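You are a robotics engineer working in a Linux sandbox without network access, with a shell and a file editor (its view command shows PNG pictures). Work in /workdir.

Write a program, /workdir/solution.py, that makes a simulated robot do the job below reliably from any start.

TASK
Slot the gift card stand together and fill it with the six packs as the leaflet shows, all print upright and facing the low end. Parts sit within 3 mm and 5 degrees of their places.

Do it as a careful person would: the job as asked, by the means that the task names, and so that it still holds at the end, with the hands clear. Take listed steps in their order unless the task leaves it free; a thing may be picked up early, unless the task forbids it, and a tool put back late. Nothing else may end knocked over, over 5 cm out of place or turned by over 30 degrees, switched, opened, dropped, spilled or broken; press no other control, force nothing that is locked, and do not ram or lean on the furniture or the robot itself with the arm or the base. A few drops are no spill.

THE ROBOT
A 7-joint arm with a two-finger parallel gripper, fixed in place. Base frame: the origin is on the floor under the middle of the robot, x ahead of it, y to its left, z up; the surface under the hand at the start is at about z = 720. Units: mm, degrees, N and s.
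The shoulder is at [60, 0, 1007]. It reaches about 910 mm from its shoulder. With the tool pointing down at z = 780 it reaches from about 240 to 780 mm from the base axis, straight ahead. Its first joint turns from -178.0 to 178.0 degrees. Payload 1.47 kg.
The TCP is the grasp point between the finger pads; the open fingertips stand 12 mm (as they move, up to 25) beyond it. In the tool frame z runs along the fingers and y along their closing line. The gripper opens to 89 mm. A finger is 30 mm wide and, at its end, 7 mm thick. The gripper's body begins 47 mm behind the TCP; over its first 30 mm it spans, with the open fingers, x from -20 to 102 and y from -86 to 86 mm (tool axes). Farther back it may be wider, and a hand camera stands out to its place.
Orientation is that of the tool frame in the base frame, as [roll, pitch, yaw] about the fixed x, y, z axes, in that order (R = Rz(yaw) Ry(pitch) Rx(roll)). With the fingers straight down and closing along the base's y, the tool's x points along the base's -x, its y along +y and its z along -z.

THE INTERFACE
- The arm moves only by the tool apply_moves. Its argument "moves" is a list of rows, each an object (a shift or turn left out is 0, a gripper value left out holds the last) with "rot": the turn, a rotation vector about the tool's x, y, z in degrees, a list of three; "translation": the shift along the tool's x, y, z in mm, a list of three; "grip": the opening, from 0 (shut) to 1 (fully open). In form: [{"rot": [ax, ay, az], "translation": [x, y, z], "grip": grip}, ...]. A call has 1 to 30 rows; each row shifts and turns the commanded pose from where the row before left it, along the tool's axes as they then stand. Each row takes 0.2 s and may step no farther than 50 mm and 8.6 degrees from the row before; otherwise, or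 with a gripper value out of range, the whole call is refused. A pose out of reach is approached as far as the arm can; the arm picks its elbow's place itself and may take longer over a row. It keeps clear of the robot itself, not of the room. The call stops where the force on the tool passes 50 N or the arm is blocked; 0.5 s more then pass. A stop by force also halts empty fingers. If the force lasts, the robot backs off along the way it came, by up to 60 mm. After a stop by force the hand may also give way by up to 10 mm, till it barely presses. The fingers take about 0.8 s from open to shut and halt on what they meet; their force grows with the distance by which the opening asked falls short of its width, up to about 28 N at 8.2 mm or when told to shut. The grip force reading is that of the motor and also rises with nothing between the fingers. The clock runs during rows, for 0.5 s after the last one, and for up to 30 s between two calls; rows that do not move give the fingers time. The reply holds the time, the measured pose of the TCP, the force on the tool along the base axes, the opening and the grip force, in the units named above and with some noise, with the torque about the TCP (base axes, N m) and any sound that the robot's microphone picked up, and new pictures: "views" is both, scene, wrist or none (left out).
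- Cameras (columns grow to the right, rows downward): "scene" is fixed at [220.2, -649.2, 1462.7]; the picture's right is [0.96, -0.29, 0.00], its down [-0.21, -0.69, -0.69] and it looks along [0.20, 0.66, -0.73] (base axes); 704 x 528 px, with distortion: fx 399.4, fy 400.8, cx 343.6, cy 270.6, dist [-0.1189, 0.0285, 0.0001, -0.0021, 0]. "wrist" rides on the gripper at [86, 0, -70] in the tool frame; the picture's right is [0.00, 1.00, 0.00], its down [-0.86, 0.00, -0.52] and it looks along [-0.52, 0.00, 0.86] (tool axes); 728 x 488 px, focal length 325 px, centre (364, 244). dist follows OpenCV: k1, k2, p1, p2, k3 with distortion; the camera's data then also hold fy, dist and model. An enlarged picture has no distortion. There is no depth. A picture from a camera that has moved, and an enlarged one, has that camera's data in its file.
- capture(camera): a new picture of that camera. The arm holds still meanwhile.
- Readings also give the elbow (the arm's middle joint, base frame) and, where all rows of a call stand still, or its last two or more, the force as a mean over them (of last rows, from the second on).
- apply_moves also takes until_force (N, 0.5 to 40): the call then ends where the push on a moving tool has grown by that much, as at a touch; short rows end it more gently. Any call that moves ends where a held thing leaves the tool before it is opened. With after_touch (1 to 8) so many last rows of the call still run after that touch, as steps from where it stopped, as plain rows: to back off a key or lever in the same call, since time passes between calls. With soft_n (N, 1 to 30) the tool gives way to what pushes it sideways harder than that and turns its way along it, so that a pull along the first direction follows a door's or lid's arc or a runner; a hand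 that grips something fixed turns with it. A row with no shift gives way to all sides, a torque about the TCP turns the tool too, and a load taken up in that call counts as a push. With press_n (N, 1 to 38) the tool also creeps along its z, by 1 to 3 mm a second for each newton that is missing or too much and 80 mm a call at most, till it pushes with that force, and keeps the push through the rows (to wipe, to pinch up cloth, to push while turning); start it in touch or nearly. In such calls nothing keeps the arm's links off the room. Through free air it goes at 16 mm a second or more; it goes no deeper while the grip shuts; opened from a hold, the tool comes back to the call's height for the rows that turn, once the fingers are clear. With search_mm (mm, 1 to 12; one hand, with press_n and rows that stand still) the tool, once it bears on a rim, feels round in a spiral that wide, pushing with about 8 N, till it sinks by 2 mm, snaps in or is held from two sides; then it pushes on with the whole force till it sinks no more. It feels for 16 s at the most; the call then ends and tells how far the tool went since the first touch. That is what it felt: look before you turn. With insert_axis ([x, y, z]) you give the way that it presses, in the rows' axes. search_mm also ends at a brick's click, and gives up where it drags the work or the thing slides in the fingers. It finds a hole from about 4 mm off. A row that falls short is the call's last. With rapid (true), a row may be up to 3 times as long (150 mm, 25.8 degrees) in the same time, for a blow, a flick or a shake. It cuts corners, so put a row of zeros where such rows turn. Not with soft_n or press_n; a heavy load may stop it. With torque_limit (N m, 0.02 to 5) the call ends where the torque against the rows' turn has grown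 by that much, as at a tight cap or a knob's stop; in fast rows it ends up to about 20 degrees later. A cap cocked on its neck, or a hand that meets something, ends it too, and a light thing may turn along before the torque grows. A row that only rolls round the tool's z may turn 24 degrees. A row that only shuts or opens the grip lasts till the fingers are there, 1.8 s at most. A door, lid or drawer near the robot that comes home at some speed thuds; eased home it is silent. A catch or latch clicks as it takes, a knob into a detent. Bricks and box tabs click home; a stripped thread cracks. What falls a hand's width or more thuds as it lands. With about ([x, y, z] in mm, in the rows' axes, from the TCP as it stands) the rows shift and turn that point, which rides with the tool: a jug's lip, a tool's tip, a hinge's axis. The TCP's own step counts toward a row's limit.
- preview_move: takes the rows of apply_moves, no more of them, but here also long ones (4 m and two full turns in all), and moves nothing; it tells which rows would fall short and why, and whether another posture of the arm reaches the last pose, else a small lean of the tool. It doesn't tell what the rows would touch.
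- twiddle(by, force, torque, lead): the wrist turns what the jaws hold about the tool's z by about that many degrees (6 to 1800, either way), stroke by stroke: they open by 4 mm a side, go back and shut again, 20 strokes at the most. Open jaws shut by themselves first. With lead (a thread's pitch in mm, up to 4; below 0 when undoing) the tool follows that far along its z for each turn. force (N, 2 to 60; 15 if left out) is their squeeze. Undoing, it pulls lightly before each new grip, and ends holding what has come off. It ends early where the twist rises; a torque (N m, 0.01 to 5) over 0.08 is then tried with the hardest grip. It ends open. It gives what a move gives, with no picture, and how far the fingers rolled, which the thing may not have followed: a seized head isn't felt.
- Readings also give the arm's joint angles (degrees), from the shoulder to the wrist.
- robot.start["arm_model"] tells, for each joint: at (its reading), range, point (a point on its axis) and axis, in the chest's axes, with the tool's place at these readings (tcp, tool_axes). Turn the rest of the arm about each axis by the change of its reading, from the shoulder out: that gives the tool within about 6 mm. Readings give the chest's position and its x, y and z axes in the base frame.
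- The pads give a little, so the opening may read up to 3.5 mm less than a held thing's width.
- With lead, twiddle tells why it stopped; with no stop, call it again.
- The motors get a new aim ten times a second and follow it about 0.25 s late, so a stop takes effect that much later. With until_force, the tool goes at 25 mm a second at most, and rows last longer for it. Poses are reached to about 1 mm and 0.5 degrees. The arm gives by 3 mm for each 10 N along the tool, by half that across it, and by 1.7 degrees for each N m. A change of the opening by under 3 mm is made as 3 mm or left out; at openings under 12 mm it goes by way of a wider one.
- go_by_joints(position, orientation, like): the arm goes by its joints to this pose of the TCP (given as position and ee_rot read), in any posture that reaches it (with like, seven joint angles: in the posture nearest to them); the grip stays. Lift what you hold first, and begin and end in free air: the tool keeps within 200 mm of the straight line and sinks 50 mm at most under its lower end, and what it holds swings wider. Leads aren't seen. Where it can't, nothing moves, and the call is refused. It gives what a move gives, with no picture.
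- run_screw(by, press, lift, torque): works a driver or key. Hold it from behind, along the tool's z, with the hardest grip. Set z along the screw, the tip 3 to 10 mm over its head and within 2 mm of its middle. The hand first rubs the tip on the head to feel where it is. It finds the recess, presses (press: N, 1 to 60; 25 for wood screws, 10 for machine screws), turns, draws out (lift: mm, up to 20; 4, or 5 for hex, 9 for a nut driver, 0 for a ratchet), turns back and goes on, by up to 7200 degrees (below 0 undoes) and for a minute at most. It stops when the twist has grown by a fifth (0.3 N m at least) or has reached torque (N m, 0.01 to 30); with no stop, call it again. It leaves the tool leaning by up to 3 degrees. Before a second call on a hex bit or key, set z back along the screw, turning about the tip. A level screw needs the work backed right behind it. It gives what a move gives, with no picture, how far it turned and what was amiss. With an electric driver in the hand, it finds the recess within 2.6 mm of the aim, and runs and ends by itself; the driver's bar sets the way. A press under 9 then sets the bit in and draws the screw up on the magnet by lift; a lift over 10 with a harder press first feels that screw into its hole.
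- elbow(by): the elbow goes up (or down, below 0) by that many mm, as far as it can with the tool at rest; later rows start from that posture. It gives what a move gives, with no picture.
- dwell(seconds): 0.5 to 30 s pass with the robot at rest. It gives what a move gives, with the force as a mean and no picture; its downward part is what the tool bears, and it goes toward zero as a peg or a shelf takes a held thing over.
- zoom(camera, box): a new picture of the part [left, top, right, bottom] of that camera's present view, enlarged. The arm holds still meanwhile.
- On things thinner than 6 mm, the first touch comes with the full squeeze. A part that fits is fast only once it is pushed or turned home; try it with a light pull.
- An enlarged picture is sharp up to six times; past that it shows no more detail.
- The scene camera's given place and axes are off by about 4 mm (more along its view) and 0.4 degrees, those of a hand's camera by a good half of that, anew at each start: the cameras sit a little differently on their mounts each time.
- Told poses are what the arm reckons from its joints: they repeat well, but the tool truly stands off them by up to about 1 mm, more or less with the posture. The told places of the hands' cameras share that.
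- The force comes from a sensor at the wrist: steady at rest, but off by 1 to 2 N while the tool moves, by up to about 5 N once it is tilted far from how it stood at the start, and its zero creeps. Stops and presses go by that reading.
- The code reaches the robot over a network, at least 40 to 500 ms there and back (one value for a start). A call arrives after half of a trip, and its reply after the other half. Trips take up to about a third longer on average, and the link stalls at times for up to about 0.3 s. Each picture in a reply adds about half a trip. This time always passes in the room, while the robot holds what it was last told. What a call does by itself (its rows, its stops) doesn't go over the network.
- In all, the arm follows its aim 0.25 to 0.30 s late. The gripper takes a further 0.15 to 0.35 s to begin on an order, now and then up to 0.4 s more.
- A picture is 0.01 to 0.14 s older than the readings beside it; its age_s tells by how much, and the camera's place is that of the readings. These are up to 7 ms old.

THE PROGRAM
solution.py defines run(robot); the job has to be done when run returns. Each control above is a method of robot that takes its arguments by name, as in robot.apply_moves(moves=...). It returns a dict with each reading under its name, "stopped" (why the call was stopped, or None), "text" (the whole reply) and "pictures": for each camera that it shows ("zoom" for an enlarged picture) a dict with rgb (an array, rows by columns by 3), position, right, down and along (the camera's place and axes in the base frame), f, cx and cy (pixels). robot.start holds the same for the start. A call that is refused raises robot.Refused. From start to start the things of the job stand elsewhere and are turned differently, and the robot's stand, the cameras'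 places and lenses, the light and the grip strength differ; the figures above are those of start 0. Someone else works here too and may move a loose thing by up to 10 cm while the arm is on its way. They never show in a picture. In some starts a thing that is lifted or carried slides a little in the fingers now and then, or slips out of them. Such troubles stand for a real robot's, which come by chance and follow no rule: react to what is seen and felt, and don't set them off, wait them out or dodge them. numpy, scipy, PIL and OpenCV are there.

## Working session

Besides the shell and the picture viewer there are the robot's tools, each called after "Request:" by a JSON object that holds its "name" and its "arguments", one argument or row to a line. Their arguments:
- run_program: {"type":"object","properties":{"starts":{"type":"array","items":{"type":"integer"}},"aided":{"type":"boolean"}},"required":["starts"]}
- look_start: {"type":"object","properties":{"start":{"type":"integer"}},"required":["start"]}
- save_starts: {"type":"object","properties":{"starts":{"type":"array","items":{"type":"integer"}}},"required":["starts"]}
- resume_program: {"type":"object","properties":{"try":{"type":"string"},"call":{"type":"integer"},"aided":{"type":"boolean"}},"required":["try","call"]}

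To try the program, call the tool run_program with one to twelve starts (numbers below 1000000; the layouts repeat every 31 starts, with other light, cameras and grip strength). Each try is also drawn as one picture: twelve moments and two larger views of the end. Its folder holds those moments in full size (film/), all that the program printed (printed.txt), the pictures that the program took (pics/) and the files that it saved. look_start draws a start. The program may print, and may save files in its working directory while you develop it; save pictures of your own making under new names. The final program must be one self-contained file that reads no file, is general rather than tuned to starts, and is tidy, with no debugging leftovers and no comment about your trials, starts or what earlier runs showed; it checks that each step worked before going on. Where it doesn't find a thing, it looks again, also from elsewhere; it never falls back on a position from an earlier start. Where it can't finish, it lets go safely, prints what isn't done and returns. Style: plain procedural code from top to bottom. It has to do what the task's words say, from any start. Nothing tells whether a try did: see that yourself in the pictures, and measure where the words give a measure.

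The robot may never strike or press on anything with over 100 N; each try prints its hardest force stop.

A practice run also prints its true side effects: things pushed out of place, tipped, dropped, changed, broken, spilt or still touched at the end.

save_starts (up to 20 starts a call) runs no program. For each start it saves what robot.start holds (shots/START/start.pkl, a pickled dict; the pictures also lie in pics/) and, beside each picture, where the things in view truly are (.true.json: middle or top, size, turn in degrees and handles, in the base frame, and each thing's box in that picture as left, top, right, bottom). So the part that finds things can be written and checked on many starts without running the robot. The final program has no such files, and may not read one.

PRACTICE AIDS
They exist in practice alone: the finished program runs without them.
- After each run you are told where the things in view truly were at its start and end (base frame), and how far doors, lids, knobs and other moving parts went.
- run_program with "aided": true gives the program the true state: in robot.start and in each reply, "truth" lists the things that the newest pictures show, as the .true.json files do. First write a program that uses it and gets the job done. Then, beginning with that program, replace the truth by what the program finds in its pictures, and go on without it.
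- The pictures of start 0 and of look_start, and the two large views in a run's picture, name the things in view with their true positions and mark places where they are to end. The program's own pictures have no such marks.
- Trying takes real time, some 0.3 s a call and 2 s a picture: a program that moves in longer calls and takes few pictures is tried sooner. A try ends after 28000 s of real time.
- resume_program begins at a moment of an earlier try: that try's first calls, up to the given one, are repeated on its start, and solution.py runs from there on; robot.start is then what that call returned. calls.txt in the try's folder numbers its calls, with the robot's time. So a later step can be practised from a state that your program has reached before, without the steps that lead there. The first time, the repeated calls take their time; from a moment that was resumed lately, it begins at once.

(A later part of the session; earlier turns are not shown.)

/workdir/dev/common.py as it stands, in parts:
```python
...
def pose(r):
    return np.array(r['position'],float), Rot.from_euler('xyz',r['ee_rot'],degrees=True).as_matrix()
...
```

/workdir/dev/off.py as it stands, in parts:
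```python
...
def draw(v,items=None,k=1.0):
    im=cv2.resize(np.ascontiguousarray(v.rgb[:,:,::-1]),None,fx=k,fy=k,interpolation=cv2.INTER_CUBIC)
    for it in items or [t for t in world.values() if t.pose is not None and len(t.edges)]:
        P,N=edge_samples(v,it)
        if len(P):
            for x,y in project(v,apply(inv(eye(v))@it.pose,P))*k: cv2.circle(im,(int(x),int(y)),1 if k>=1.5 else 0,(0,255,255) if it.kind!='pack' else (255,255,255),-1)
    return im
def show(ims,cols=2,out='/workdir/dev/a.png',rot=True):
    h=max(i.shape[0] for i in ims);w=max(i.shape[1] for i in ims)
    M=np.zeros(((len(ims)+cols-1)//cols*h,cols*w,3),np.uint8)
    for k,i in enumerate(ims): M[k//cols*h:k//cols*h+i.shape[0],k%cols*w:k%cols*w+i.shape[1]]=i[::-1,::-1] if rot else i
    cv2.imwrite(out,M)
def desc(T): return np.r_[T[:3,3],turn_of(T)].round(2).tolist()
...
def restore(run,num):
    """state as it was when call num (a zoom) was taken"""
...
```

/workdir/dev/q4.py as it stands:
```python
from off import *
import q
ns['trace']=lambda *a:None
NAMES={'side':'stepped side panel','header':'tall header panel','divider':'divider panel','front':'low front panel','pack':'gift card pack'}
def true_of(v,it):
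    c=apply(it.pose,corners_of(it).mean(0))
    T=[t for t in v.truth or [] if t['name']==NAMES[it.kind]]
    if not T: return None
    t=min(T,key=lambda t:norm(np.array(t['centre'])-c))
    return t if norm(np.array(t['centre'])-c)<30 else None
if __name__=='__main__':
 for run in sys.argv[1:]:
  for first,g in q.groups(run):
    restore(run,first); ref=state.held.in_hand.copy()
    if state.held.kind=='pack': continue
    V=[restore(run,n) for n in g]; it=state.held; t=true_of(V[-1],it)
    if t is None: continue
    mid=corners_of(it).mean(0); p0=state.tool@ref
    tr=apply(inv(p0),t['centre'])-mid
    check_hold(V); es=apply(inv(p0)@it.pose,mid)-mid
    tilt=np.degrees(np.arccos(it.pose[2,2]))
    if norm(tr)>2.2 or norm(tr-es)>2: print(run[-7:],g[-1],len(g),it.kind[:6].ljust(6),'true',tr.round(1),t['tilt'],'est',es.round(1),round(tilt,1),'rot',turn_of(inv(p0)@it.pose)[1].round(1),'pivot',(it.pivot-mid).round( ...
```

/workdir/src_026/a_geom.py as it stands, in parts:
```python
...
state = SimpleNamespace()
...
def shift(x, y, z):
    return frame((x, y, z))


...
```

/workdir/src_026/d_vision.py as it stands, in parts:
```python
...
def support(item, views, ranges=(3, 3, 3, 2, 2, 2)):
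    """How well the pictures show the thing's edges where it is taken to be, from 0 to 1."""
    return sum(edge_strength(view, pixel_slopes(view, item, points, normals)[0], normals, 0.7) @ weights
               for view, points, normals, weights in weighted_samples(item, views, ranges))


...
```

```bash
cd /workdir; cat src/i_*.py src/j_*.py src/z_trace.py
```

```text
# ---------------------------------------------------------------- taking and placing

def take_hold(item, width):
    """Closes on the thing; from then on it moves with the tool. False where the fingers found something else."""
    set_opening(max(0, width - 7))
    state.opening = width
    trace("  gripped", state.reading["grip_width"], state.reading["gripper_force"])
    if not width - 3.6 < state.reading["grip_width"] < width + 2.5:
        return False
    in_hand = inv(state.tool) @ item.pose
    closing = in_hand[1, :3] * (abs(in_hand[1, :3]) == abs(in_hand[1, :3]).max())
    square = np.cross(in_hand[:3, :3] @ closing / norm(closing), (0, 1, 0))
    pads = np.array([0, 0, tip_length(width) - 12])
    item.in_hand = shift(*pads) @ frame(turn=np.degrees(square)) @ shift(*-pads) @ in_hand
    item.in_hand[1, 3] -= apply(item.in_hand, corners_of(item).mean(0))[1]
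    item.pivot = apply(inv(item.in_hand), pads)
    item.pose = state.tool @ item.in_hand
    item.placed = False
    state.held = item
    return True


def let_go():
    """Opens a little and draws the fingers out."""
    if state.held:
        state.held.pivot = np.zeros(3)
    state.held = None
    set_opening(min(89, state.opening + 10))
    trace("  released", forces())
    slide(backed(state.tool, 45), 5)


def take(name, hold):
    """Comes to the part and grips it. False where it was not there or is turned otherwise than planned."""
    item = world[name]
    leaning = item.placed and item.kind == "side"
    set_opening(min(89, hold.opening + (12 + 4 * norm(misplacement(name)) if leaning else 0)))
    if not travel(backed(item.pose @ hold.taking, 55)):
        item.tried.append(item.pose @ hold.taking)
        return False
    before = item.pose
    views = [picture()]
    ranges = (5, 5, 3, 3, 3, 4) if item.kind == "pack" else (1.5, 2.5, 0, 2, 0, 1)
    clarity = locate(item, views, ranges, (0.7, 0.7, 0.3, 0.3, 0.1, 0.3))
    trace("  standoff", clarity, moved(before, item.pose))
    if clarity < 0.5:
        item.pose = before
        slide(backed(state.tool, 40))
        refind(name)
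        return False
    if item.kind == "pack":
        read_print(name, views)
    if norm(turn_of(inv(before) @ item.pose)) > 45:
        return False
    goal = (place_of(name) if leaning else item.pose) @ hold.taking
    slide(backed(goal, 40))
    if not slide(goal, 3, until_force=5) or not take_hold(item, hold.width):
        trace("  PICK FAILED", err(goal), forces())
        item.tried.append(item.pose @ hold.taking)
        let_go()
        refind(name)
        return False
    item.taken_from = item.pose
    return True


def set_down(goal):
    """Stands the held thing at the goal and lets go. Where it lands on a holder's rim, it tries a little to the side."""
    item = state.held
    if slipped():
        return False
    item.tried.append(goal @ inv(item.in_hand))
    if not travel(raised(goal, 30) @ inv(item.in_hand)) or not check_hold():
        return False
    for side in (0, 1, -1, 2, -2):
        slide(raised(goal @ shift(0, side, 0), 22) @ inv(item.in_hand), 5, until_force=4)
        slide(raised(goal @ shift(0, side, 0), -1) @ inv(item.in_hand), 1.7, until_force=4)
        trace("  set down", err(goal @ inv(item.in_hand)), forces())
        if slipped():
            return False
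        if item.pose[2, 3] < goal[2, 3] + 9:
            break
    let_go()
    item.pose = goal
    return True


def come_over_stand(name, local):
    """Brings the held part to its waiting pose, after a look from above the stand's top."""
    item, base = state.held, world["base"]
    for _ in range(3):
        waiting = waiting_pose(name, base.pose @ local)
        top = max(apply(part.pose, corners_of(part))[:, 2].max() for part in world.values() if part.placed or part is base)
        rise = top + 12 - apply(waiting, corners_of(item))[:, 2].min()
        if not any(travel(raised(waiting, max(0, height)) @ inv(item.in_hand)) for height in (rise, rise / 2, 0)):
            return False
        view, before = check_hold(), base.pose
        if not view or not (check_base([view]) or refind_base()):
            return False
        if norm(base.pose[:3, 3] - before[:3, 3]) < 8:
            return travel(waiting_pose(name, base.pose @ local) @ inv(item.in_hand))
    return False


def notch_offset(local):
    """How far the side panels' notches for a cross panel stand off their places, in the base's frame."""
    notch = (local[1, 3], 0, local[2, 3] + 48)
    return np.mean([apply(inv(world["base"].pose) @ world[side].pose, notch) - apply(PLACES[side], notch)
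                    for side in PANELS[:2]], 0)[:2]


def slots_meet(poses):
    """Lowers the header step by step. False at the first load, before that can push a side panel over."""
    loads = []
    for pose in poses:
        slide(pose)
        loads.append(np.array([state.reading["contact_force"][2], state.tool[:3, 1] @ state.reading["ft_torque"] / 0.07]))
        if norm(loads[-1] - loads[0]) > 1.6:
            trace("  RIM", len(loads), loads[-1] - loads[0])
            return False
    return True


def sink(name, goal):
    """Lowers the held part from above its place, and feels for the way in where it lands on a rim."""
    item, axes = state.held, world["base"].pose[:3, :3]
    ahead = -1.2 if item.kind == "divider" else 0

    def tool_at(height, x=0, y=0):
        return shift(*axes @ (x, y, height)) @ goal @ inv(item.in_hand)

    def height():
        return item.pose[2, 3] - goal[2, 3]

    slide(tool_at(entry(name) + 12, 0, ahead), 5, until_force=6)
    slide(tool_at(entry(name) + 2, 0, ahead), 5, until_force=6)
    trace("  hover", err(tool_at(entry(name) + 2, 0, ahead)), forces())
    for x in {"side": [0], "pack": [0], "header": [0, 2.5, -2.5]}.get(item.kind, [0, 3, -3, 6, -6, 9]):
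        if x:
            slide(raised(state.aim, 5), 2.5)
            slide(tool_at(height(), x, ahead), 2.5, until_force=6)
        if item.kind == "header" and not (slide(tool_at(45, x), 2.3, until_force=6)
                                          and slots_meet([tool_at(h, x) for h in np.arange(45, 34, -1.5)])):
            continue
        if not ahead or slide(tool_at(22, x, ahead), 2.2, until_force=6):
            low = tool_at(min(17, height()), x)
            follow(between(state.aim, low, 2.3) + between(low, tool_at(0.3, x), 2.3), until_force=6)
        trace("  down", x, err(tool_at(0)), forces())
        if item.kind == "side" and height() > 3 and not slipped():
            note(state.robot.apply_moves(moves=[{}] * 3, press_n=8, search_mm=4, insert_axis=(-state.tool[2, :3]).tolist()))
            trace("  searched", err(tool_at(0)), forces())
        if slipped() or height() < entry(name) / 2 - 9:
            return


def insert(name, goal):
    """Lowers the held part into its place and lets go."""
    item, base = state.held, world["base"]
    local = inv(base.pose) @ goal
    if not come_over_stand(name, local):
        return False
    for offset in ((0, 0), (0, 0), (1.5, -1.2), (-1.5, 1.2)):
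        view = check_hold()
        if not view or not check_base([view]):
            return False
        if item.kind == "header" and not all(measure(side, [view]) > 0.3 and in_place(side) for side in PANELS[:2]):
            return False
        aim = np.add(offset, (0, 0) if item.kind == "side" else (0, 1) if item.kind == "pack" else notch_offset(local))
        sink(name, base.pose @ shift(*aim, 0) @ local)
        if not check_hold():
            return False
        above = (apply(item.pose, corners_of(item)) - apply(base.pose @ local, corners_of(item)))[:, 2].max()
        trace("  above", above)
        if above < {"side": 4, "front": 9, "pack": 12}.get(item.kind, 22):
            let_go()
            item.placed = True
            return True
        slide(raised(state.aim, entry(name) + 14 - item.pose[2, 3] + (base.pose @ local)[2, 3]), 3)
    return False


def carry(name, hold, put):
    """Takes the part to where put leaves it. Failing that, it puts it back, or looks for it where it has slipped out."""
    item = world[name]
    height = entry(name) + 12 if item.placed else 35
    if not take(name, hold):
        return False
    slide(raised(state.tool, height), 5)
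    if put():
        return True
    if not set_down(item.taken_from) and not set_down(item.taken_from):
        trace("  LOST", name, forces())
        if not slipped():
            slide(raised(state.tool, TABLE - state.tool[2, 3]), 5, until_force=3)
        let_go()
    refind(name)
    return False


def nudge(name, hold):
    """Shifts a part that sits off centre in the stand; the header takes leaning side panels along."""
    item, way = world[name], misplacement(name)
    item.nudges += 1
    trace("NUDGE", name, way)
    if take(name, hold):
        slide(shift(*way[:2], 0.5) @ state.tool, 0.7, until_force=6)
        let_go()
        item.placed = True
# ---------------------------------------------------------------- the job

def move_aside(name, plan):
    """Tries to move a pack as planned. False where there is no plan."""
    trace("ASIDE", name, plan and held_as(world[name].pose, plan[0]), plan and moved(world["board"].pose, plan[1]))
    if plan:
        carry(name, plan[0], lambda: set_down(plan[1]))
    return bool(plan)


def make_way(name):
    """Moves the pack itself to where it can be taken better, or else one that is in the part's way."""
    item = world[name]
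    if item.kind == "pack" and move_aside(name, plan_aside(name)):
        return True
    for other in in_the_way(name):
        if move_aside(other, plan_aside(other, [item.pose[:3, 3], world[other].pose[:3, 3]], True)):
            return True
    return item.kind == "pack" and not item.placed and len(item.tried) < 8 and move_aside(name, plan_aside(name, (), True))


def work_on(name):
    """Takes one step towards getting the part into its place. False where there is none to take."""
    item = world[name]
    if item.pose is None:
        return refind(name) or refind(name)
    others = obstacles([name])
    plan = plan_fit(name, item.pose, others, others)
    trace("PART", name, plan and held_as(item.pose, plan[0]))
    if not plan:
        return make_way(name)
    if item.kind in ("header", "pack") and in_place(name, 7):
        nudge(name, plan[0])
    elif not carry(name, plan[0], lambda: insert(name, plan[1])):
        return True
    check_stand([name] if item.kind == "pack" else {name, *PANELS[:3]})
    return True


def next_part(hopeless):
    """The first part that is not yet in the stand, or not well enough."""
    for name in PANELS + PACKS:
        item = world[name]
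        if item.kind in ("header", "pack"):
            within = 2 if item.nudges < 3 else 7
        else:
            within = 7 if world["header"].placed else 3
        if name not in hopeless and not in_place(name, within):
            return name
    return None


def run(robot):
    state.robot, state.arm, state.held, state.opening = robot, robot.start["arm_model"], None, 89
    state.chest = shift(*robot.start["chest position"])
    state.shoulder = apply(state.chest, state.arm["point"][0])
    state.mount, state.grey = np.eye(4), np.zeros(3, np.float32)
    world.clear()
    note(robot.start)
    state.whole_view = make_view(robot.start["pictures"]["wrist"], state.tool, 89)
    if not (find_kit() and calibrate()):
        print("Not done: the stand's base was not found.")
        return
    survey()
    for name in PACKS * 2:
        if world[name].pose is not None and not usable_holds(name, world[name].pose, built(PACKS), False):
            make_way(name)
    hopeless = []
    for _ in range(60):
        if not next_part(hopeless):
            check_stand(PANELS + PACKS)
        name = next_part(hopeless)
        if name and not work_on(name):
            hopeless.append(name)
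        if not name or name in hopeless and not world[name].placed:
            break
    slide(raised(state.tool, max(0, TABLE + 300 - state.tool[2, 3])), 20, until_force=10)
    missing = [name for name in PANELS + PACKS if not in_place(name)]
    print("Not in place: " + ", ".join(missing) if missing else "The stand is built and filled.")


import pickle, copy, time as _time
_log = []; _ABORT = 1100
def trace(*a):
    def f(x):
        if isinstance(x, (float, np.floating)): return f"{x:.2f}"
        if isinstance(x, np.ndarray): return "[" + " ".join(f"{v:g}" for v in x.ravel().round(2)) + "]"
        return str(x)
    _log.append(f"{state.reading['t']:6.1f} #{_count[0]} " + " ".join(f(x) for x in a))
def off(name, ref):
    T = inv(ref) @ world[name].pose
    return f"{T[:3,3].round(1).tolist()} {turn_of(T).round(1).tolist()}"
def moved(a, b):
    T = inv(a) @ b
    return f"{T[:3,3].round(1).tolist()} {turn_of(T).round(1).tolist()}"
def held_as(pose, hold):
    t = pose @ hold.pose
    return f"w{hold.width} z{hold.pose[:3,2].round(2).tolist()} cam{hold.pose[:3,0].round(1).tolist()} plumb{np.degrees(np.arccos(-t[2,2])):.0f}"
def err(goal):
    B = world['base'].pose[:3, :3]
    return f"e{(B.T @ (state.tool[:3,3] - goal[:3,3])).round(1).tolist()} r{(B.T @ turn_of(state.tool @ inv(goal))).round(1).tolist()}"
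def forces():
    r = state.reading; B = world['base'].pose[:3, :3]
    return f"F{(B.T @ r.get('mean force', r['contact_force'])).round(1).tolist()} T{(B.T @ r['ft_torque']).round(2).tolist()} w{r['grip_width']} {'STOP' if r['stopped'] else ''}"
_count = [0]; _shots = {}; _spent = {}; _calls = []
class _Wrap:
    def __init__(s, r): s._r = r; s.start = r.start; s.Refused = r.Refused
    def __getattr__(s, n):
        def call(**k):
            t0 = _time.time(); out = getattr(s._r, n)(**k); _count[0] += 1; _spent[n] = _spent.get(n, 0) + _time.time() - t0
            if n != 'zoom':
                _calls.append(dict(n=_count[0], name=n, args=k, joints=out.get('joint angles'), at=out.get('position'), rot=out.get('ee_rot'), t=out.get('t'), text=out['text'][:600], held=state.held is not None))
                if _ABORT and out.get('joint angles') and (out['joint angles'][5] < -50 or _count[0] > _ABORT): raise SystemError('abort')
            if n == 'zoom':
                _shots[_count[0]] = dict(tool=state.tool.copy(), mount=state.mount.copy(), grey=state.grey, width=state.reading['grip_width'], truth=out.get('truth'),
                    world={a: dict(vars(b)) for a, b in copy.deepcopy(world).items()}, held=[a for a, b in world.items() if b is state.held])
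            elif out.get('stopped') or 'reach' in out['text'] or 'sound' in out['text'] or 'heard' in out['text']:
                _log.append(f"       #{_count[0]} {n}: " + ' | '.join(l for l in out['text'].split('\n') if not l.startswith(('t:','position','ee_rot','contact','mean f','ft_','grip','joint','elbow:','chest')))[:150])
            return out
        return call
_run = run
def run(robot):
    t = _time.time()
    try:
        _run(_Wrap(robot))
    except Exception:
        import traceback; _log.append(traceback.format_exc()); print('CRASH')
    open('log.txt', 'w').write('\n'.join(_log) + '\n'); pickle.dump(_shots, open('shots.pkl', 'wb')); pickle.dump((robot.start['arm_model'], _calls), open('calls.pkl', 'wb'))
    print('real', round(_time.time() - t), {a: round(b) for a, b in _spent.items()})
```

```bash
cd /workdir; cat src/e_*.py src/f_*.py
```

```text
# ---------------------------------------------------------------- finding by colour

def tints(view):
    """Each pixel's nearest entry in TINTS, or -1 where it is too dark to tell."""
    if "tints" not in view.maps:
        light = view.light - state.grey
        tint = light[..., ::2] - light[..., 1:2]
        nearest = np.argmin([norm(tint - np.float32(centre), axis=2) for centre in TINTS.values()], 0)
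        view.maps["tints"] = np.where(view.light.max(2) > np.log(42), nearest, -1)
    return view.maps["tints"]


def tinted(view, *names):
    return np.isin(tints(view), [list(TINTS).index(name) for name in names]).astype(np.float32)


def balance_white(views):
    """Takes the commonest pale colour, which is the table's, for grey."""
    light = np.vstack([view.light[::4, ::4].reshape(-1, 3) for view in views])
    light = light[light.min(1) > np.log(70)]
    tint = light[:, ::2] - light[:, 1:2]
    centre = np.zeros(2)
    for radius in (0.25, 0.15, 0.08, 0.05):
        centre = np.median(tint[norm(tint - centre, axis=1) < radius], 0)
    state.grey = np.float32([centre[0], 0, centre[1]])


def find_board(views):
    """The pose of the cork oblong that grey table lies round, up to a half turn, and how clearly it shows."""
    cell = 8
    xs = np.arange(-1200, 1200, cell)
    plane = np.dstack([*np.meshgrid(xs, xs), np.full((len(xs), len(xs)), TABLE + 9)])
    cork, grey = (np.max([read(tinted(view, name), project(view, apply(inv(eye(view)), plane))) for view in views], 0)
                  for name in ("cork", "grey"))
    offsets = np.dstack([*np.meshgrid(*[np.arange(-58, 59) * cell] * 2), np.zeros((117, 117))])
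    best = (-1, None)
    for yaw in range(0, 180, 2):
        outside = (abs(apply(rot_z(-yaw), offsets)[..., :2]) - (370, 150)).max(2)
        inner, ring = outside < 0, (outside > 0) & (outside < 50)
        score = (cv2.filter2D(cork, -1, np.float32(inner / inner.sum()), borderType=cv2.BORDER_CONSTANT)
                 * cv2.filter2D(grey, -1, np.float32(ring / ring.sum()), borderType=cv2.BORDER_CONSTANT))
        if score.max() > best[0]:
            best = (score.max(), shift(*plane.reshape(-1, 3)[score.argmax()]) @ rot_z(yaw))
    return best


def closed(mask, size):
    return cv2.morphologyEx(mask, cv2.MORPH_CLOSE, cv2.getStructuringElement(cv2.MORPH_ELLIPSE, (size, size)))


def blank_out(image, view, item, kinds):
    """Sets the image to zero on the other things of these kinds and on the hand."""
    groups = [solids(other.pose, other.boxes) for other in world.values()
              if other is not item and other.pose is not None and other.kind in kinds]
    for centre, axes, half in zip(*joined(groups + [view.hand])):
        seen = apply(inv(eye(view)), centre + np.array(list(product((-1, 1), repeat=3))) * half @ axes.T)
        if seen[:, 2].min() > 5:
            cv2.fillConvexPoly(image, cv2.convexHull(project(view, seen).astype(np.int32)), 0)


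def evidence(view, name):
    """A picture that is positive on the thing's colour, negative on the background and zero on what may hide it."""
    item = world[name]
    tint = name if item.kind == "pack" else item.kind
    size = int(view.f / 45) | 1
    own = closed(cv2.morphologyEx(tinted(view, tint), cv2.MORPH_OPEN, np.ones((2, 2))), size)
    image = np.where(own > 0, 1, -0.6 * tinted(view, "cork", "grey", "divider") - 0.1).astype(np.float32)
    if item.kind == "pack":
        cream = cv2.morphologyEx(tinted(view, "divider"), cv2.MORPH_OPEN, np.ones((2, 2)))
        blank_out(cream, view, item, ("base", "divider"))
        printed = cv2.morphologyEx(closed(np.maximum(own, cream), size), cv2.MORPH_OPEN, np.ones((size, size)))
        image[(printed > own) & (cv2.dilate(own, np.ones((9 * size, 9 * size))) > 0)] = 0.5
    blank_out(image, view, item, [tint])
    return image


def face_samples(item):
    """Points on the thing's faces, with normals as long as the area that each stands for."""
    points, normals = [], []
    for corners, axis, end in product(item.boxes, range(3), range(2)):
        sizes = corners[1] - corners[0]
        counts = np.ceil(sizes / (9 if item.kind == "pack" else 20)).astype(int)
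        lines = [corners[0, k] + (np.arange(counts[k]) + 0.5) / counts[k] * sizes[k] for k in range(3)]
        lines[axis] = [corners[end, axis]]
        face = list(product(*lines))
        if sizes.prod() / sizes[axis] > 100 and (item.kind == "pack" or axis == 1):
            points += face
            normals += [np.eye(3)[axis] * (2 * end - 1) * sizes.prod() / sizes[axis] / len(face)] * len(face)
    return np.array(points), np.array(normals)


def coverage(item, poses, views, images):
    """For each pose, the evidence that the thing's outline takes in, in square mm a picture."""
    points, normals = face_samples(item)
    total = np.zeros(len(poses))
    for view, image in zip(views, images):
        to_camera = inv(eye(view)) @ poses
        turned = to_camera[:, :3, :3].transpose(0, 2, 1)
        seen = points @ turned + to_camera[:, None, :3, 3]
        area = np.maximum(0, -((normals @ turned) * seen).sum(2) / norm(seen, axis=2))
        total += (read(image, project(view, seen)) * area).sum(1)
    return total / len(views)


def likely_spots(views, images):
    """Points in the work area where the pictures agree on a small patch of the colour, the likeliest first."""
    grid = apply(world["board"].pose, list(product(range(-560, 500, 12), range(-270, 320, 12), range(0, 150, 20))))
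    votes = []
    for view, image in zip(views, images):
        around = np.maximum(0, cv2.blur(image, [int(0.4 * view.f)] * 2))
        votes.append(read(image - around, project(view, apply(inv(eye(view)), grid))))
    votes = np.sum(votes, 0) - 3 * (np.max(votes, 0) <= 0)
    spots = []
    for _ in range(7):
        spots.append(grid[votes.argmax()])
        votes[norm(grid - spots[-1], axis=1) < 70] = -np.inf
    return spots


def find_by_colour(name, views):
    """Searches the whole work area for the thing. Sets its pose and returns the support of its edges."""
    item = world[name]
    images = [evidence(view, name) for view in views]
    coarse, fine = ([cv2.GaussianBlur(image, (0, 0), blur * view.f / 325) for view, image in zip(views, images)]
                    for blur in (5, 1.2))
    centring = shift(*-corners_of(item).mean(0))
    rests = [np.eye(4), rot_x(90), rot_y(90)] if item.kind == "pack" else [np.eye(4), rot_x(90), rot_x(-90)]
    random = np.random.default_rng(0)
    fits = [(0.0, None)]
    for spot in likely_spots(views, coarse):
        results = []
        for rest in rests:
            changes = np.c_[spot + random.normal(0, 12, (400, 3)), np.zeros((400, 2)), random.uniform(-180, 180, 400)]
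            poses = frames(changes) @ rest
            for scale in (8, 6, 4, 3, 2, 1.5, 1):
                scores = coverage(item, poses @ centring, views, coarse if scale > 6 else fine)
                poses = poses[np.argsort(-scores)[:10]]
                poses = np.vstack([poses, np.repeat(poses, 15, 0) @ frames(random.normal(0, scale * 0.6, (150, 6)))])
            results.append((scores.max(), poses[0] @ centring))
        for score, item.pose in results:
            if score > 0.7 * max(result[0] for result in results) > 0:
                refine([item], views, (5, 5, 5, 6, 6, 6), (6, 4, 3, 2, 2))
                fits.append((support(item, views), item.pose))
        if max(fit[0] for fit in fits) > 0.6:
            break
    best, item.pose = max(fits, key=lambda fit: fit[0])
    return best


def read_print(name, views):
    """Turns the pack's frame so that its label is on the upper half of its front, as far as the pictures tell."""
    item = world[name]
    turns = (np.eye(4), rot_y(180), rot_z(180), rot_x(180))
    patch = list(product(range(-15, 16, 2), [-9], range(12, 23, 2)))
    pale = np.full(4, np.nan)
    for k, turn in enumerate(turns):
        pose, readings = item.pose @ turn, []
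        points = apply(pose, patch)
        for view in views:
            ray = eye(view)[:3, 3] - points.mean(0)
            pixels = project(view, apply(inv(eye(view)), points))
            clear = in_picture(view, pixels, 2) & ~hidden(view, item, points)
            facing = -pose[:3, 1] @ ray / norm(ray)
            if facing > 0.25 and clear.mean() > 0.8:
                readings.append((facing * view.f / norm(ray), 1 - read(tinted(view, name), pixels[clear]).mean()))
        if readings:
            pale[k] = max(readings)[1]
    misfit = [np.nansum(abs(pale[[k, k ^ 1, k ^ 2, k ^ 3]] - (1, 0.35, 0, 0))) for k in range(4)]
    best = np.argmin(misfit + np.array([0, 0.1, 0.05, 0.15]) - 0.1 * np.array([(item.pose @ t)[2, 2] for t in turns]))
    if not item.label_seen or pale[best] > 0.75:
        item.pose, item.label_seen = item.pose @ turns[best], pale[best] > 0.75
    trace("print", name, pale.round(2), best, item.label_seen)


# ---------------------------------------------------------------- looking round

# Two rounds of views: the spot on the board, and the side and the pitch from which to look at it.
ROUNDS = ([(200, -40, 35, 28), (-120, 60, 40, 28), (-330, 40, 40, 28),
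           (-330, 40, -40, 28), (-120, 60, -40, 28), (200, -40, -35, 28)],
          [(330, 60, 0, 10), (60, -120, -70, 20), (60, 160, -70, 20), (-150, 170, 0, 10),
           (-400, -80, 0, 10), (-380, 160, 70, 20), (-180, -120, 70, 20)])


def view_pose(target, azimuth, pitch, distance):
    """The tool pose whose camera sees the target clear of the fingers, looking that way and that far from plumb."""
    pose = rot_z(azimuth) @ rot_y(203 - pitch)
    ray = apply(rot_z(azimuth) @ rot_y(-pitch), (0, 0, -distance))
    pose[:3, 3] = target - ray - pose[:3, :3] @ CAMERA[:3, 3]
    return pose


def look_at(target, side, pitch, distance):
    """Points the camera at the target, as nearly as it can from that many degrees beside the robot's line to it."""
    azimuth = heading(target - state.shoulder) + side
    changes = sorted(product(range(-60, 61, 15), (0, -10, 10, 20), (0, 60, 140)),
                     key=lambda change: abs(change[0]) + 1.5 * abs(change[1]) + change[2] / 3)
    poses = [view_pose(target, azimuth + turn, pitch + lean, distance + back) for turn, lean, back in changes]
    joints, reached = inverse(poses)
    others = obstacles()
    for pose, angles in zip(np.array(poses)[reached], joints[reached]):
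        if abs(angles[6]) < 168 and room_along([pose], [angles], state.opening, others, state.held) > 25:
            if travel(pose):
                return True
    return False


def views_of(point, sides, pitch=28, distance=400, points=None):
    return [picture(points) for side in sides if look_at(point, side, pitch, distance)]


def find_kit():
    """Looks down from high up until the board shows, and puts board, base and panels into the world."""
    world["table"] = block("room", box(2000, 2000, (0, TABLE + 280)), np.eye(4))
    views, clarity = [], 0
    slide(raised(state.tool, max(0, 1120 - state.tool[2, 3])), 30)
    for azimuth in (-10, 40, -55, 85, 15):
        goal = view_pose(apply(shift(*state.shoulder[:2], 0) @ rot_z(azimuth), (560, 0, TABLE)), azimuth - 25, 20, 640)
        if not swing(inverse(goal)[0][0]):
            travel(goal)
        views.append(picture())
        if len(views) > 1:
            balance_white(views)
            clarity, pose = find_board(views)
            trace("board", clarity)
            if clarity > 0.35:
                break
    if clarity < 0.2:
        return False
    centre = pose[:3, 3]
    view = min(views, key=lambda v: norm(project(v, apply(inv(eye(v)), centre)) - v.size * (0.5, 0.35)))
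    base = world["base"] = stand_base()
    fits = []
    for turn in (0, 180):
        base.pose = pose @ rot_z(turn) @ shift(0, 0, 16)
        fits.append((locate(base, [view], (30, 30, 0, 0, 0, 5)), base.pose, pose @ rot_z(turn)))
    trace("base", [round(fit[0], 2) for fit in fits])
    _, base.pose, pose = max(fits, key=lambda fit: fit[0])
    world["board"] = kit_board()
    world["board"].pose = pose
    world["table"].boxes = box(2000, 2000, (TABLE - 100, TABLE))[None]
    world["unseen"] = block("room", box(700, 400, (0, 165)), pose)
    world["behind"] = block("room", box(700, (200, 700), (0, 270)), pose)
    return True


def calibrate():
    """Finds how the camera sits on its mount from pictures of the base from several sides."""
    base = world["base"]
    views, seen = [], []
    for side, pitch in ((-70, 22), (-20, 45), (110, 20), (60, 38), (20, 12)):
        if look_at(apply(base.pose, (0, 0, 20)), side, pitch, 290):
            view = picture(apply(base.pose, corners_of(base) * 1.25))
            if locate(base, [view], (24, 24, 8, 0, 0, 3)) > 0.55 or find_base([view]):
                views.append(view)
                seen.append(inv(eye(view)) @ base.pose)
    if len(views) < 3:
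        return False
    points = corners_of(base)

    def misfit(values):
        mount, pose = frames(values.reshape(2, 6))
        errors = [apply(view.told @ mount @ local, points) - apply(base.pose @ pose, points)
                  for view, local in zip(views, seen)]
        return np.r_[np.ravel(errors), values[:6] / (4, 4, 6, 0.3, 0.3, 0.3)]

    state.mount, pose = frames(least_squares(misfit, np.zeros(12), loss="cauchy", f_scale=2).x.reshape(2, 6))
    base.pose = levelled(base.pose @ pose)
    refine([base], views, (3, 3, 3, 0.05, 0.05, 1), (4, 3, 2, 2), (3, 3, 3, 0.4, 0.4, 0.4))
    trace("mount", state.mount[:3, 3].round(1), turn_of(state.mount).round(2), len(views), support(base, views))
    return support(base, views) > 0.55


def levelled(pose):
    return shift(*pose[:3, 3]) @ rot_z(heading(pose[:2, 0]))


def find_base(views):
    """Searches widely for a base that is no longer where it was."""
    base = world["base"]
    before = base.pose
    if locate(base, views[:2], (110, 110, 0, 0, 0, 35), (1, 1, 2, 0.3, 0.3, 1), 60000) > 0.55:
        return True
    base.pose = before
    return False


def overview(spots=ROUNDS[0]):
    """Pictures of the whole board and the table round it."""
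    return [view for u, v, side, pitch in spots
            for view in views_of(apply(world["board"].pose, (u, v, 20)), [side], pitch, 420)]


def survey():
    """Finds the board exactly, and the panels, the leaflet and the packs."""
    board, base = world["board"], world["base"]
    board.pose[2, 3] = base.pose[2, 3] - 16
    views = overview()
    for name in RACK:
        world[name] = (side_panel() if "side" in name else cross_panel("header", 152, 40) if name == "header"
                       else cross_panel("front", 36, 12) if name == "front" else cross_panel("divider", 64, 40))
    kit = kit_as_delivered()
    fits = []
    for kit.pose in (board.pose, base.pose @ shift(0, 0, -16)):
        fits.append((locate(kit, views, (35, 25, 0, 0, 0, 2.5), (1, 1, 0, 0, 0, 0.3), 12000), kit.pose))
    trace("kit", [round(float(fit[0]), 2) for fit in fits])
    board.pose = max(fits, key=lambda fit: fit[0])[1]
    for name in RACK:
        world[name].pose = board.pose @ rack_place(name)
    for name in RACK:
        locate(world[name], views, (4, 1, 0, 0, 0, 0), (1, 0.5, 0, 0.3, 0, 0.3))
    del world["unseen"]
    sheet = world["leaflet"] = leaflet()
    sheet.pose = board.pose @ shift(-200, 260, -4)
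    if locate(sheet, views[1:5], (160, 80, 0, 0, 0, 20), (1, 1, 1, 0.5, 0.1, 0.5), 40000) > 0.45:
        world["behind"].boxes[0, 0, 1] = 330
    else:
        del world["leaflet"]
    trace("leaflet", support(sheet, views), (inv(board.pose) @ sheet.pose)[:3, 3].round(), turn_of(inv(board.pose) @ sheet.pose).round(1))
    for name in PACKS:
        world[name] = block("pack", box(29, 9, 42.5))
    find_packs(PACKS, views)


def find_packs(names, views):
    """Finds those of the packs anew that the pictures do not show where they were."""
    for name in names:
        item = world[name]
        if item.pose is not None and locate(item, views, (3, 3, 2, 2, 2, 3)) < 0.55:
            item.pose = None
    for name in names:
        item = world[name]
        if item.pose is None:
            item.placed = item.label_seen = False
            clarity = find_by_colour(name, views)
            if clarity < 0.4:
                item.pose = None
            trace("  found", name, clarity, item.pose is not None and off(name, world["board"].pose))
    for name in names:
        if world[name].pose is not None and not world[name].label_seen:
            read_print(name, views)
```

```bash
cd /workdir; cat dev/off.py dev/hd.py dev/fin.py dev/lg.sh dev/ev.sh dev/build.py; ls dev; nproc; ls runs | tr '\n' ' '
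```

```text
import sys,glob,json,pickle,time,numpy as np,cv2,os
sys.path.insert(0,'/workdir/dev')
import util
ns={}
for f in sorted(glob.glob('/workdir/src/[a-w]_*.py')): exec(compile(open(f).read(),f,'exec'),ns)
ns['trace']=lambda *a:print(*a); ns['off']=lambda n,r:desc(inv(r)@world[n].pose)
exec('import pickle'+open('/workdir/src/z_trace.py').read().split('_count = [0]')[0].split('import pickle')[1].replace('def trace','def _trace'),ns)
globals().update({k:v for k,v in ns.items() if not k.startswith('__')})
def init(n=0):
    st=pickle.load(open(f'/workdir/shots/{n}/start.pkl','rb'))
    state.arm=st['arm_model']; state.held=None; state.opening=89; state.mount=np.eye(4); state.grey=np.zeros(3)
    state.chest=shift(*st['chest position']); state.shoulder=apply(state.chest,state.arm['point'][0]); world.clear(); return st
def loadview(f,opening=89):
    c=util.load(f); told=np.eye(4); told[:3]=np.c_[c['right'],c['down'],c['along'],c['position']]
    v=make_view(c,told@inv(CAMERA),opening); v.rgb=c['rgb']; v.name=os.path.basename(f); return v
def draw(v,items=None,k=1.0):
    im=cv2.resize(np.ascontiguousarray(v.rgb[:,:,::-1]),None,fx=k,fy=k,interpolation=cv2.INTER_CUBIC)
    for it in items or [t for t in world.values() if t.pose is not None and len(t.edges)]:
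        P,N=edge_samples(v,it)
        if len(P):
            for x,y in project(v,apply(inv(eye(v))@it.pose,P))*k: cv2.circle(im,(int(x),int(y)),1 if k>=1.5 else 0,(0,255,255) if it.kind!='pack' else (255,255,255),-1)
    return im
def show(ims,cols=2,out='/workdir/dev/a.png',rot=True):
    h=max(i.shape[0] for i in ims);w=max(i.shape[1] for i in ims)
    M=np.zeros(((len(ims)+cols-1)//cols*h,cols*w,3),np.uint8)
    for k,i in enumerate(ims): M[k//cols*h:k//cols*h+i.shape[0],k%cols*w:k%cols*w+i.shape[1]]=i[::-1,::-1] if rot else i
    cv2.imwrite(out,M)
def desc(T): return np.r_[T[:3,3],turn_of(T)].round(2).tolist()
def ortho(v,pose,xr,yr,s):
    X,Y=np.meshgrid(np.arange(xr[0],xr[1],1/s),np.arange(yr[1],yr[0],-1/s))
    return read(np.ascontiguousarray(v.rgb[:,:,::-1]),project(v,apply(inv(eye(v))@pose,np.dstack([X,Y,0*X]))))
_cache={}
def restore(run,num):
    """state as it was when call num (a zoom) was taken"""
    d=min(glob.glob(f'/workdir/runs/{run}*'),key=len)
    if d not in _cache: _cache[d]=(pickle.load(open(d+'/shots.pkl','rb')),sorted(glob.glob(d+'/pics/*zoom.png'),key=lambda f:int(os.path.basename(f).split('_')[0])))
    shots,fs=_cache[d]; keys=sorted(shots); sh=shots[num]; f=fs[keys.index(num)]
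    if not hasattr(state,'arm'): init(int(d.split('start')[1])%31)
    import copy
    world.clear(); world.update({k:SimpleNamespace(**copy.deepcopy(v)) for k,v in sh['world'].items()})
    state.mount=sh['mount'].copy(); state.tool=sh['tool']; state.grey=sh['grey']; state.held=world[sh['held'][0]] if sh['held'] else None
    state.reading={'grip_width':sh['width'],'t':0}; state.opening=sh['width']
    c=util.load(f); v=make_view(c,sh['tool'],max(0,sh['width'])); v.rgb=c['rgb']; v.truth=sh['truth']; v.name=os.path.basename(f); return v
def nums(run): 
    d=min(glob.glob(f'/workdir/runs/{run}*'),key=len); return sorted(pickle.load(open(d+'/shots.pkl','rb')))
from off import *
import tl
run=sys.argv[1]; a,b=int(sys.argv[2]),int(sys.argv[3]); ims=[]
for n in nums(run):
    if not a<=n<=b: continue
    v=restore(run,n); it=state.held
    if it is None: continue
    c=apply(it.pose,corners_of(it).mean(0)); B=world['base'].pose
    nm={'header':'header','side':'side','divider':'divider','front':'front','pack':'pack'}[it.kind]
    ts=[t for t in v.truth if nm in t['name']]
    if not ts: continue
    t=min(ts,key=lambda t:norm(t['centre']-c))
    tb=[x for x in v.truth if 'stand base' in x['name']]
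    print(n,'true-est',(B[:3,:3].T@(t['centre']-c)).round(1),'yaw',t['yaw'],'tilt',t['tilt'],'z',t['foot_top_z'],'est tilt',turn_of(inv(B)@it.pose).round(1),'base',tb and (B[:3,:3].T@(tb[0]['centre']-B[:3,3]))[:2].round(1))
"""last true offsets (stand frame) of each part; flags those beyond 2 mm"""
from off import *
import tl
for run in sys.argv[1:]:
    shots=pickle.load(open(f'../runs/{run}/shots.pkl','rb')); last={}; est={}
    for n in sorted(shots):
        last.update(tl.offsets(shots[n]['truth'] or []))
    print(run,' '.join(f"{''.join(w[0] for w in k.split()) if k in PANELS else k[:2].upper()}({d[0]:.1f},{d[1]:.1f},{d[2]:.0f}){'!' if norm(d)>2 else ''}".replace('-0.0','0').replace('-0)','0)') for k,(d,t) in last.items()))
print([t for t in shots[max(shots)]['truth']][0])
#!/bin/bash
# compact log: lg.sh run [from-call] [to-call]
awk -v a=${2:-0} -v b=${3:-9999} '{n=$2; if ($1 ~ /^#/) n=$1; sub("#","",n); if (n+0>=a && n+0<=b || $0 !~ /#/) print}' /workdir/runs/$1/log.txt | grep -vE "^ *[0-9.]+ #[0-9]+   (base 0.[6-9]|hover|released)" | sed -E 's/apply_moves: stopped in row ([0-9]+): the force on the tool changed.*/touch r\1/; s/ +/ /g; s/, /,/g; s/-0\.0([],])/0\1/g; s/\.0([],])/\1/g' | cut -c1-${W:-150}
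#!/bin/bash
# only the unusual lines
/workdir/dev/lg.sh "$@" | grep -vE "hold 0.[6-9].* \[-?[01](\.[0-9])?,-?[01](\.[0-9])?,-?[01](\.[0-9])?\] \[-?[01](\.[0-9])?,-?[01](\.[0-9])?,-?[01](\.[0-9])?\]|standoff 0.[6-9].* \[-?[012](\.[0-9])?,-?[012](\.[0-9])?,-?[012](\.[0-9])?\] \[|gripped (4|58|18)\.[01]|above [0-3]\.|above -|down e\[[^]]*,-?[0-2](\.[0-9])?\] r.* $|placed .* 0.[5-9].* \[-?[01](\.[0-9])?,-?[012](\.[0-9])?,-?[01](\.[0-9])?\] \[-?[01](\.[0-9])?,-?[01](\.[0-9])?,-?[012](\.[0-9])?\]|print .* 0 True|touch r" | sed -E 's/ r\[[^]]*\] F/ F/; s/ T\[[^]]*\]//; s/ z\[[^]]*\] cam\[[^]]*\]//'
import sys
# build.py out part1 part2 ...
out=sys.argv[1]
open(out,'w').write(''.join(open(f).read() for f in sys.argv[2:]).rstrip()+'\n')
a.png
b.png
build.py
c.png
col.py
common.py
efit.py
ev.sh
f1.py
f2.py
fake.py
fin.py
g_panels_old.py
h1.py
hd.py
jh.py
leaf.py
lg.py
lg.sh
m0.png
m1.png
mk.sh
mont.py
mount10.pkl
mount5.pkl
o1.py
off.py
p0.txt
p1.txt
plan.py
q.py
q2.py
q3.py
q4.py
q5.py
q6.py
q7.py
q8.py
q9.py
solution_014.py
survey.py
survey.txt
survey2.py
sv.py
svall.sh
t1.py
t2.py
t3.py
t4.py
t5.py
tl.py
util.py
v1.py
v2.py
v3.py
v4.py
v5.py
v6.py
views.pkl
2
002_start1 004_start0 005_start0 006_start0 007_start0 008_start0 009_start0 010_start0 010_start3 010_start5 010_start7 011_start10 011_start5 012_start5 013_start5 014_start0 014_start10 014_start7 015_start10 016_start10 017_start0 017_start10 017_start18 017_start20 017_start24 017_start9 018_start9 019_start9 020_start10 020_start13 020_start20 020_start24 020_start6 020_start9 021_start13 022_start1 022_start11 022_start12 022_start2 022_start24 022_start4 022_start6 022_start8 023_start1 023_start24 023_start4 024_start1 024_start14 024_start23 024_start24 024_start29 024_start4 025_start15 025_start16 025_start17 025_start19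 025_start21 025_start22 025_start25 025_start26 025_start27 025_start28 025_start30 026_start17 026_start30 026_start31 026_start34 026_start36 026_start38 026_start47 026_start49 026_start51 026_start52 
```

```bash
cd /workdir; W=170 dev/lg.sh 026_start52 140 200; cd dev; python3 hd.py 026_start52 140 175; cat tl.py
```

```text
 243.3 #143 standoff 0.82 [-0.3,0,0] [-0.1,0,0]
 250.8 #146 gripped 3.90 25.40
 259.2 #153 hold 0.57 [-1.7,0,-6.8] [0,-4.6,0.1]
 262.5 #157 hold 0.53 [-0.1,0,-0.1] [0,-0.1,0]
 262.5 #157 placed left side 0.55 [0.3,0.2,0] [0,0,-0.1]
 262.5 #157 placed right side 0.58 [-0.4,0.3,0.1] [-0.2,0,-0.1]
 #160 touch r10
 #172 touch r4
 285.5 #172 down 2.50 e[2.9,0.6,34] r[0.4,0,0.2] F[0.4,0.4,0.2] T[-0.05,-0.09,0.01] w3.9 STOP
 295.7 #180 RIM 5 [2.7 -1.42]
 295.7 #183 hold 0.57 [0.2,0,-0.2] [0,-0.1,0]
 295.7 #183 above 40.26
 301.1 #187 hold 0.56 [0.1,0,-0.4] [0,0,0]
 301.1 #187 placed left side 0.54 [0.7,0.3,0] [-0.4,0,-0.1]
 301.1 #187 placed right side 0.60 [0.6,0,0] [-3.5,-0.1,-0.3]
 310.8 #193 hold 0.65 [0.1,0,2.2] [0,-0.9,0]
 #194 touch r4
 #195 touch r4
 315.5 #195 set down e[1.8,0,26.2] r[-0.4,-0.2,-0.1] F[-0.1,0.1,-0.2] T[0.03,-0.01,-0.03] w3.9 STOP
 #196 touch r2
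 #197 touch r4
 318.2 #197 set down e[1.9,-0.7,26.2] r[0,-0.1,-0.1] F[-0.6,0,0.2] T[-0.02,-0.02,-0.03] w3.9 STOP
 #198 touch r3
 #199 touch r4
 321.0 #199 set down e[0.7,-0.5,26.2] r[-0.2,-0.4,-0.2] F[-0.3,0,-0.2] T[0.01,0,-0.03] w3.9 STOP
 #200 touch r2
151 true-est [  6.3   0.  -17.1] yaw -45.0 tilt 0 z [863.0, 1015.0] est tilt [-0.2 -0.   0. ] base [-0.   0.5]
152 true-est [  6.3   0.  -17.1] yaw -45.0 tilt 0 z [863.0, 1015.0] est tilt [-0.2 -0.   0. ] base [-0.   0.5]
153 true-est [  6.3   0.  -17.1] yaw -45.0 tilt 0 z [863.0, 1015.0] est tilt [-0.2 -0.   0. ] base [-0.   0.5]
155 true-est [ 3.2  0.8 -7.4] yaw -45.0 tilt 5 z [866.0, 1032.0] est tilt [-0.1 -0.1  0.1] base [0.5 0.5]
156 true-est [ 3.2  0.8 -7.4] yaw -45.0 tilt 5 z [866.0, 1032.0] est tilt [-0.1 -0.1  0.1] base [0.5 0.5]
157 true-est [ 3.2  0.8 -7.4] yaw -45.0 tilt 5 z [866.0, 1032.0] est tilt [-0.1 -0.1  0.1] base [0.5 0.5]
"""true offsets (base frame) of the parts in the stand, over a run"""
from off import *
import q4
def offsets(truth):
    b=[t for t in truth if t['name']=='stepped stand base']
    if not b: return {}
    B=shift(*b[0]['centre'][:2],745)@rot_z(b[0]['yaw']); out={}
    for name,pl in PLACES.items():
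        kind='pack' if name in PACKS else name.split()[-1]; h={'pack':0,'side':60,'header':76,'divider':32,'front':18}[kind]
        c=apply(pl,(0,0,h))
        for t in truth:
            if t['name']==q4.NAMES[kind]:
                d=apply(inv(B),t['centre'])-c
                if norm(d)<9: out[name]=(d,t['tilt'])
    return out
if __name__=='__main__':
  run=sys.argv[1]; shots=pickle.load(open(glob.glob(f'../runs/{run}*')[0]+'/shots.pkl','rb')); last=''
  for n in sorted(shots):
    o=offsets(shots[n]['truth'] or [])
    s=' '.join(f"{''.join(w[0] for w in k.split()) if k in PANELS else k[:2].upper()}({d[0]:.0f},{d[1]:.0f}{'/'+str(t) if t else ''})".replace('-0','0') for k,(d,t) in o.items() if len(sys.argv)<3 or any(a in k for a in sys.argv[2:]))
    if s and s!=last: print(n,shots[n]['held'],s); last=s
```

```bash
cd /workdir/dev; cat > h2.py <<'EOF'
from off import *
run='026_start52'
vs=[restore(run,n) for n in (151,152,153)]
it=state.held; p0=it.pose.copy()
print(desc(it.in_hand), it.pivot)
toolz=state.tool[:3,2]
for s in range(-6,27,2):
    it.pose=shift(*toolz*s)@p0
    print(s, round(float(support(it,vs)),2), round(float(support(it,vs,(8,0,8,0,7,0))),2))
it.pose=shift(*toolz*18.2)@p0
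show([draw(v,[it],1.3) for v in vs],2)
print([t for t in vs[0].truth if 'header' in t['name']])
EOF
python3 h2.py
```

```text
[-7.49, 0.0, 145.92, 178.46, 0.0, -23.52] [4.17938448e+01 9.37764226e-08 1.26874780e+02]
-6 0.39 0.31
-4 0.42 0.38
-2 0.4 0.34
0 0.41 0.35
2 0.43 0.43
4 0.42 0.38
6 0.41 0.38
8 0.4 0.37
10 0.39 0.37
12 0.38 0.37
14 0.41 0.45
16 0.39 0.37
18 0.41 0.45
20 0.4 0.37
22 0.39 0.36
24 0.37 0.33
26 0.36 0.32
[{'name': 'tall header panel', 'centre': [516.0, 330.0, 939.0], 'size': [180.0, 4.0, 152.0], 'yaw': -45.0, 'tilt': 0, 'foot_top_z': [863.0, 1015.0]}]
```

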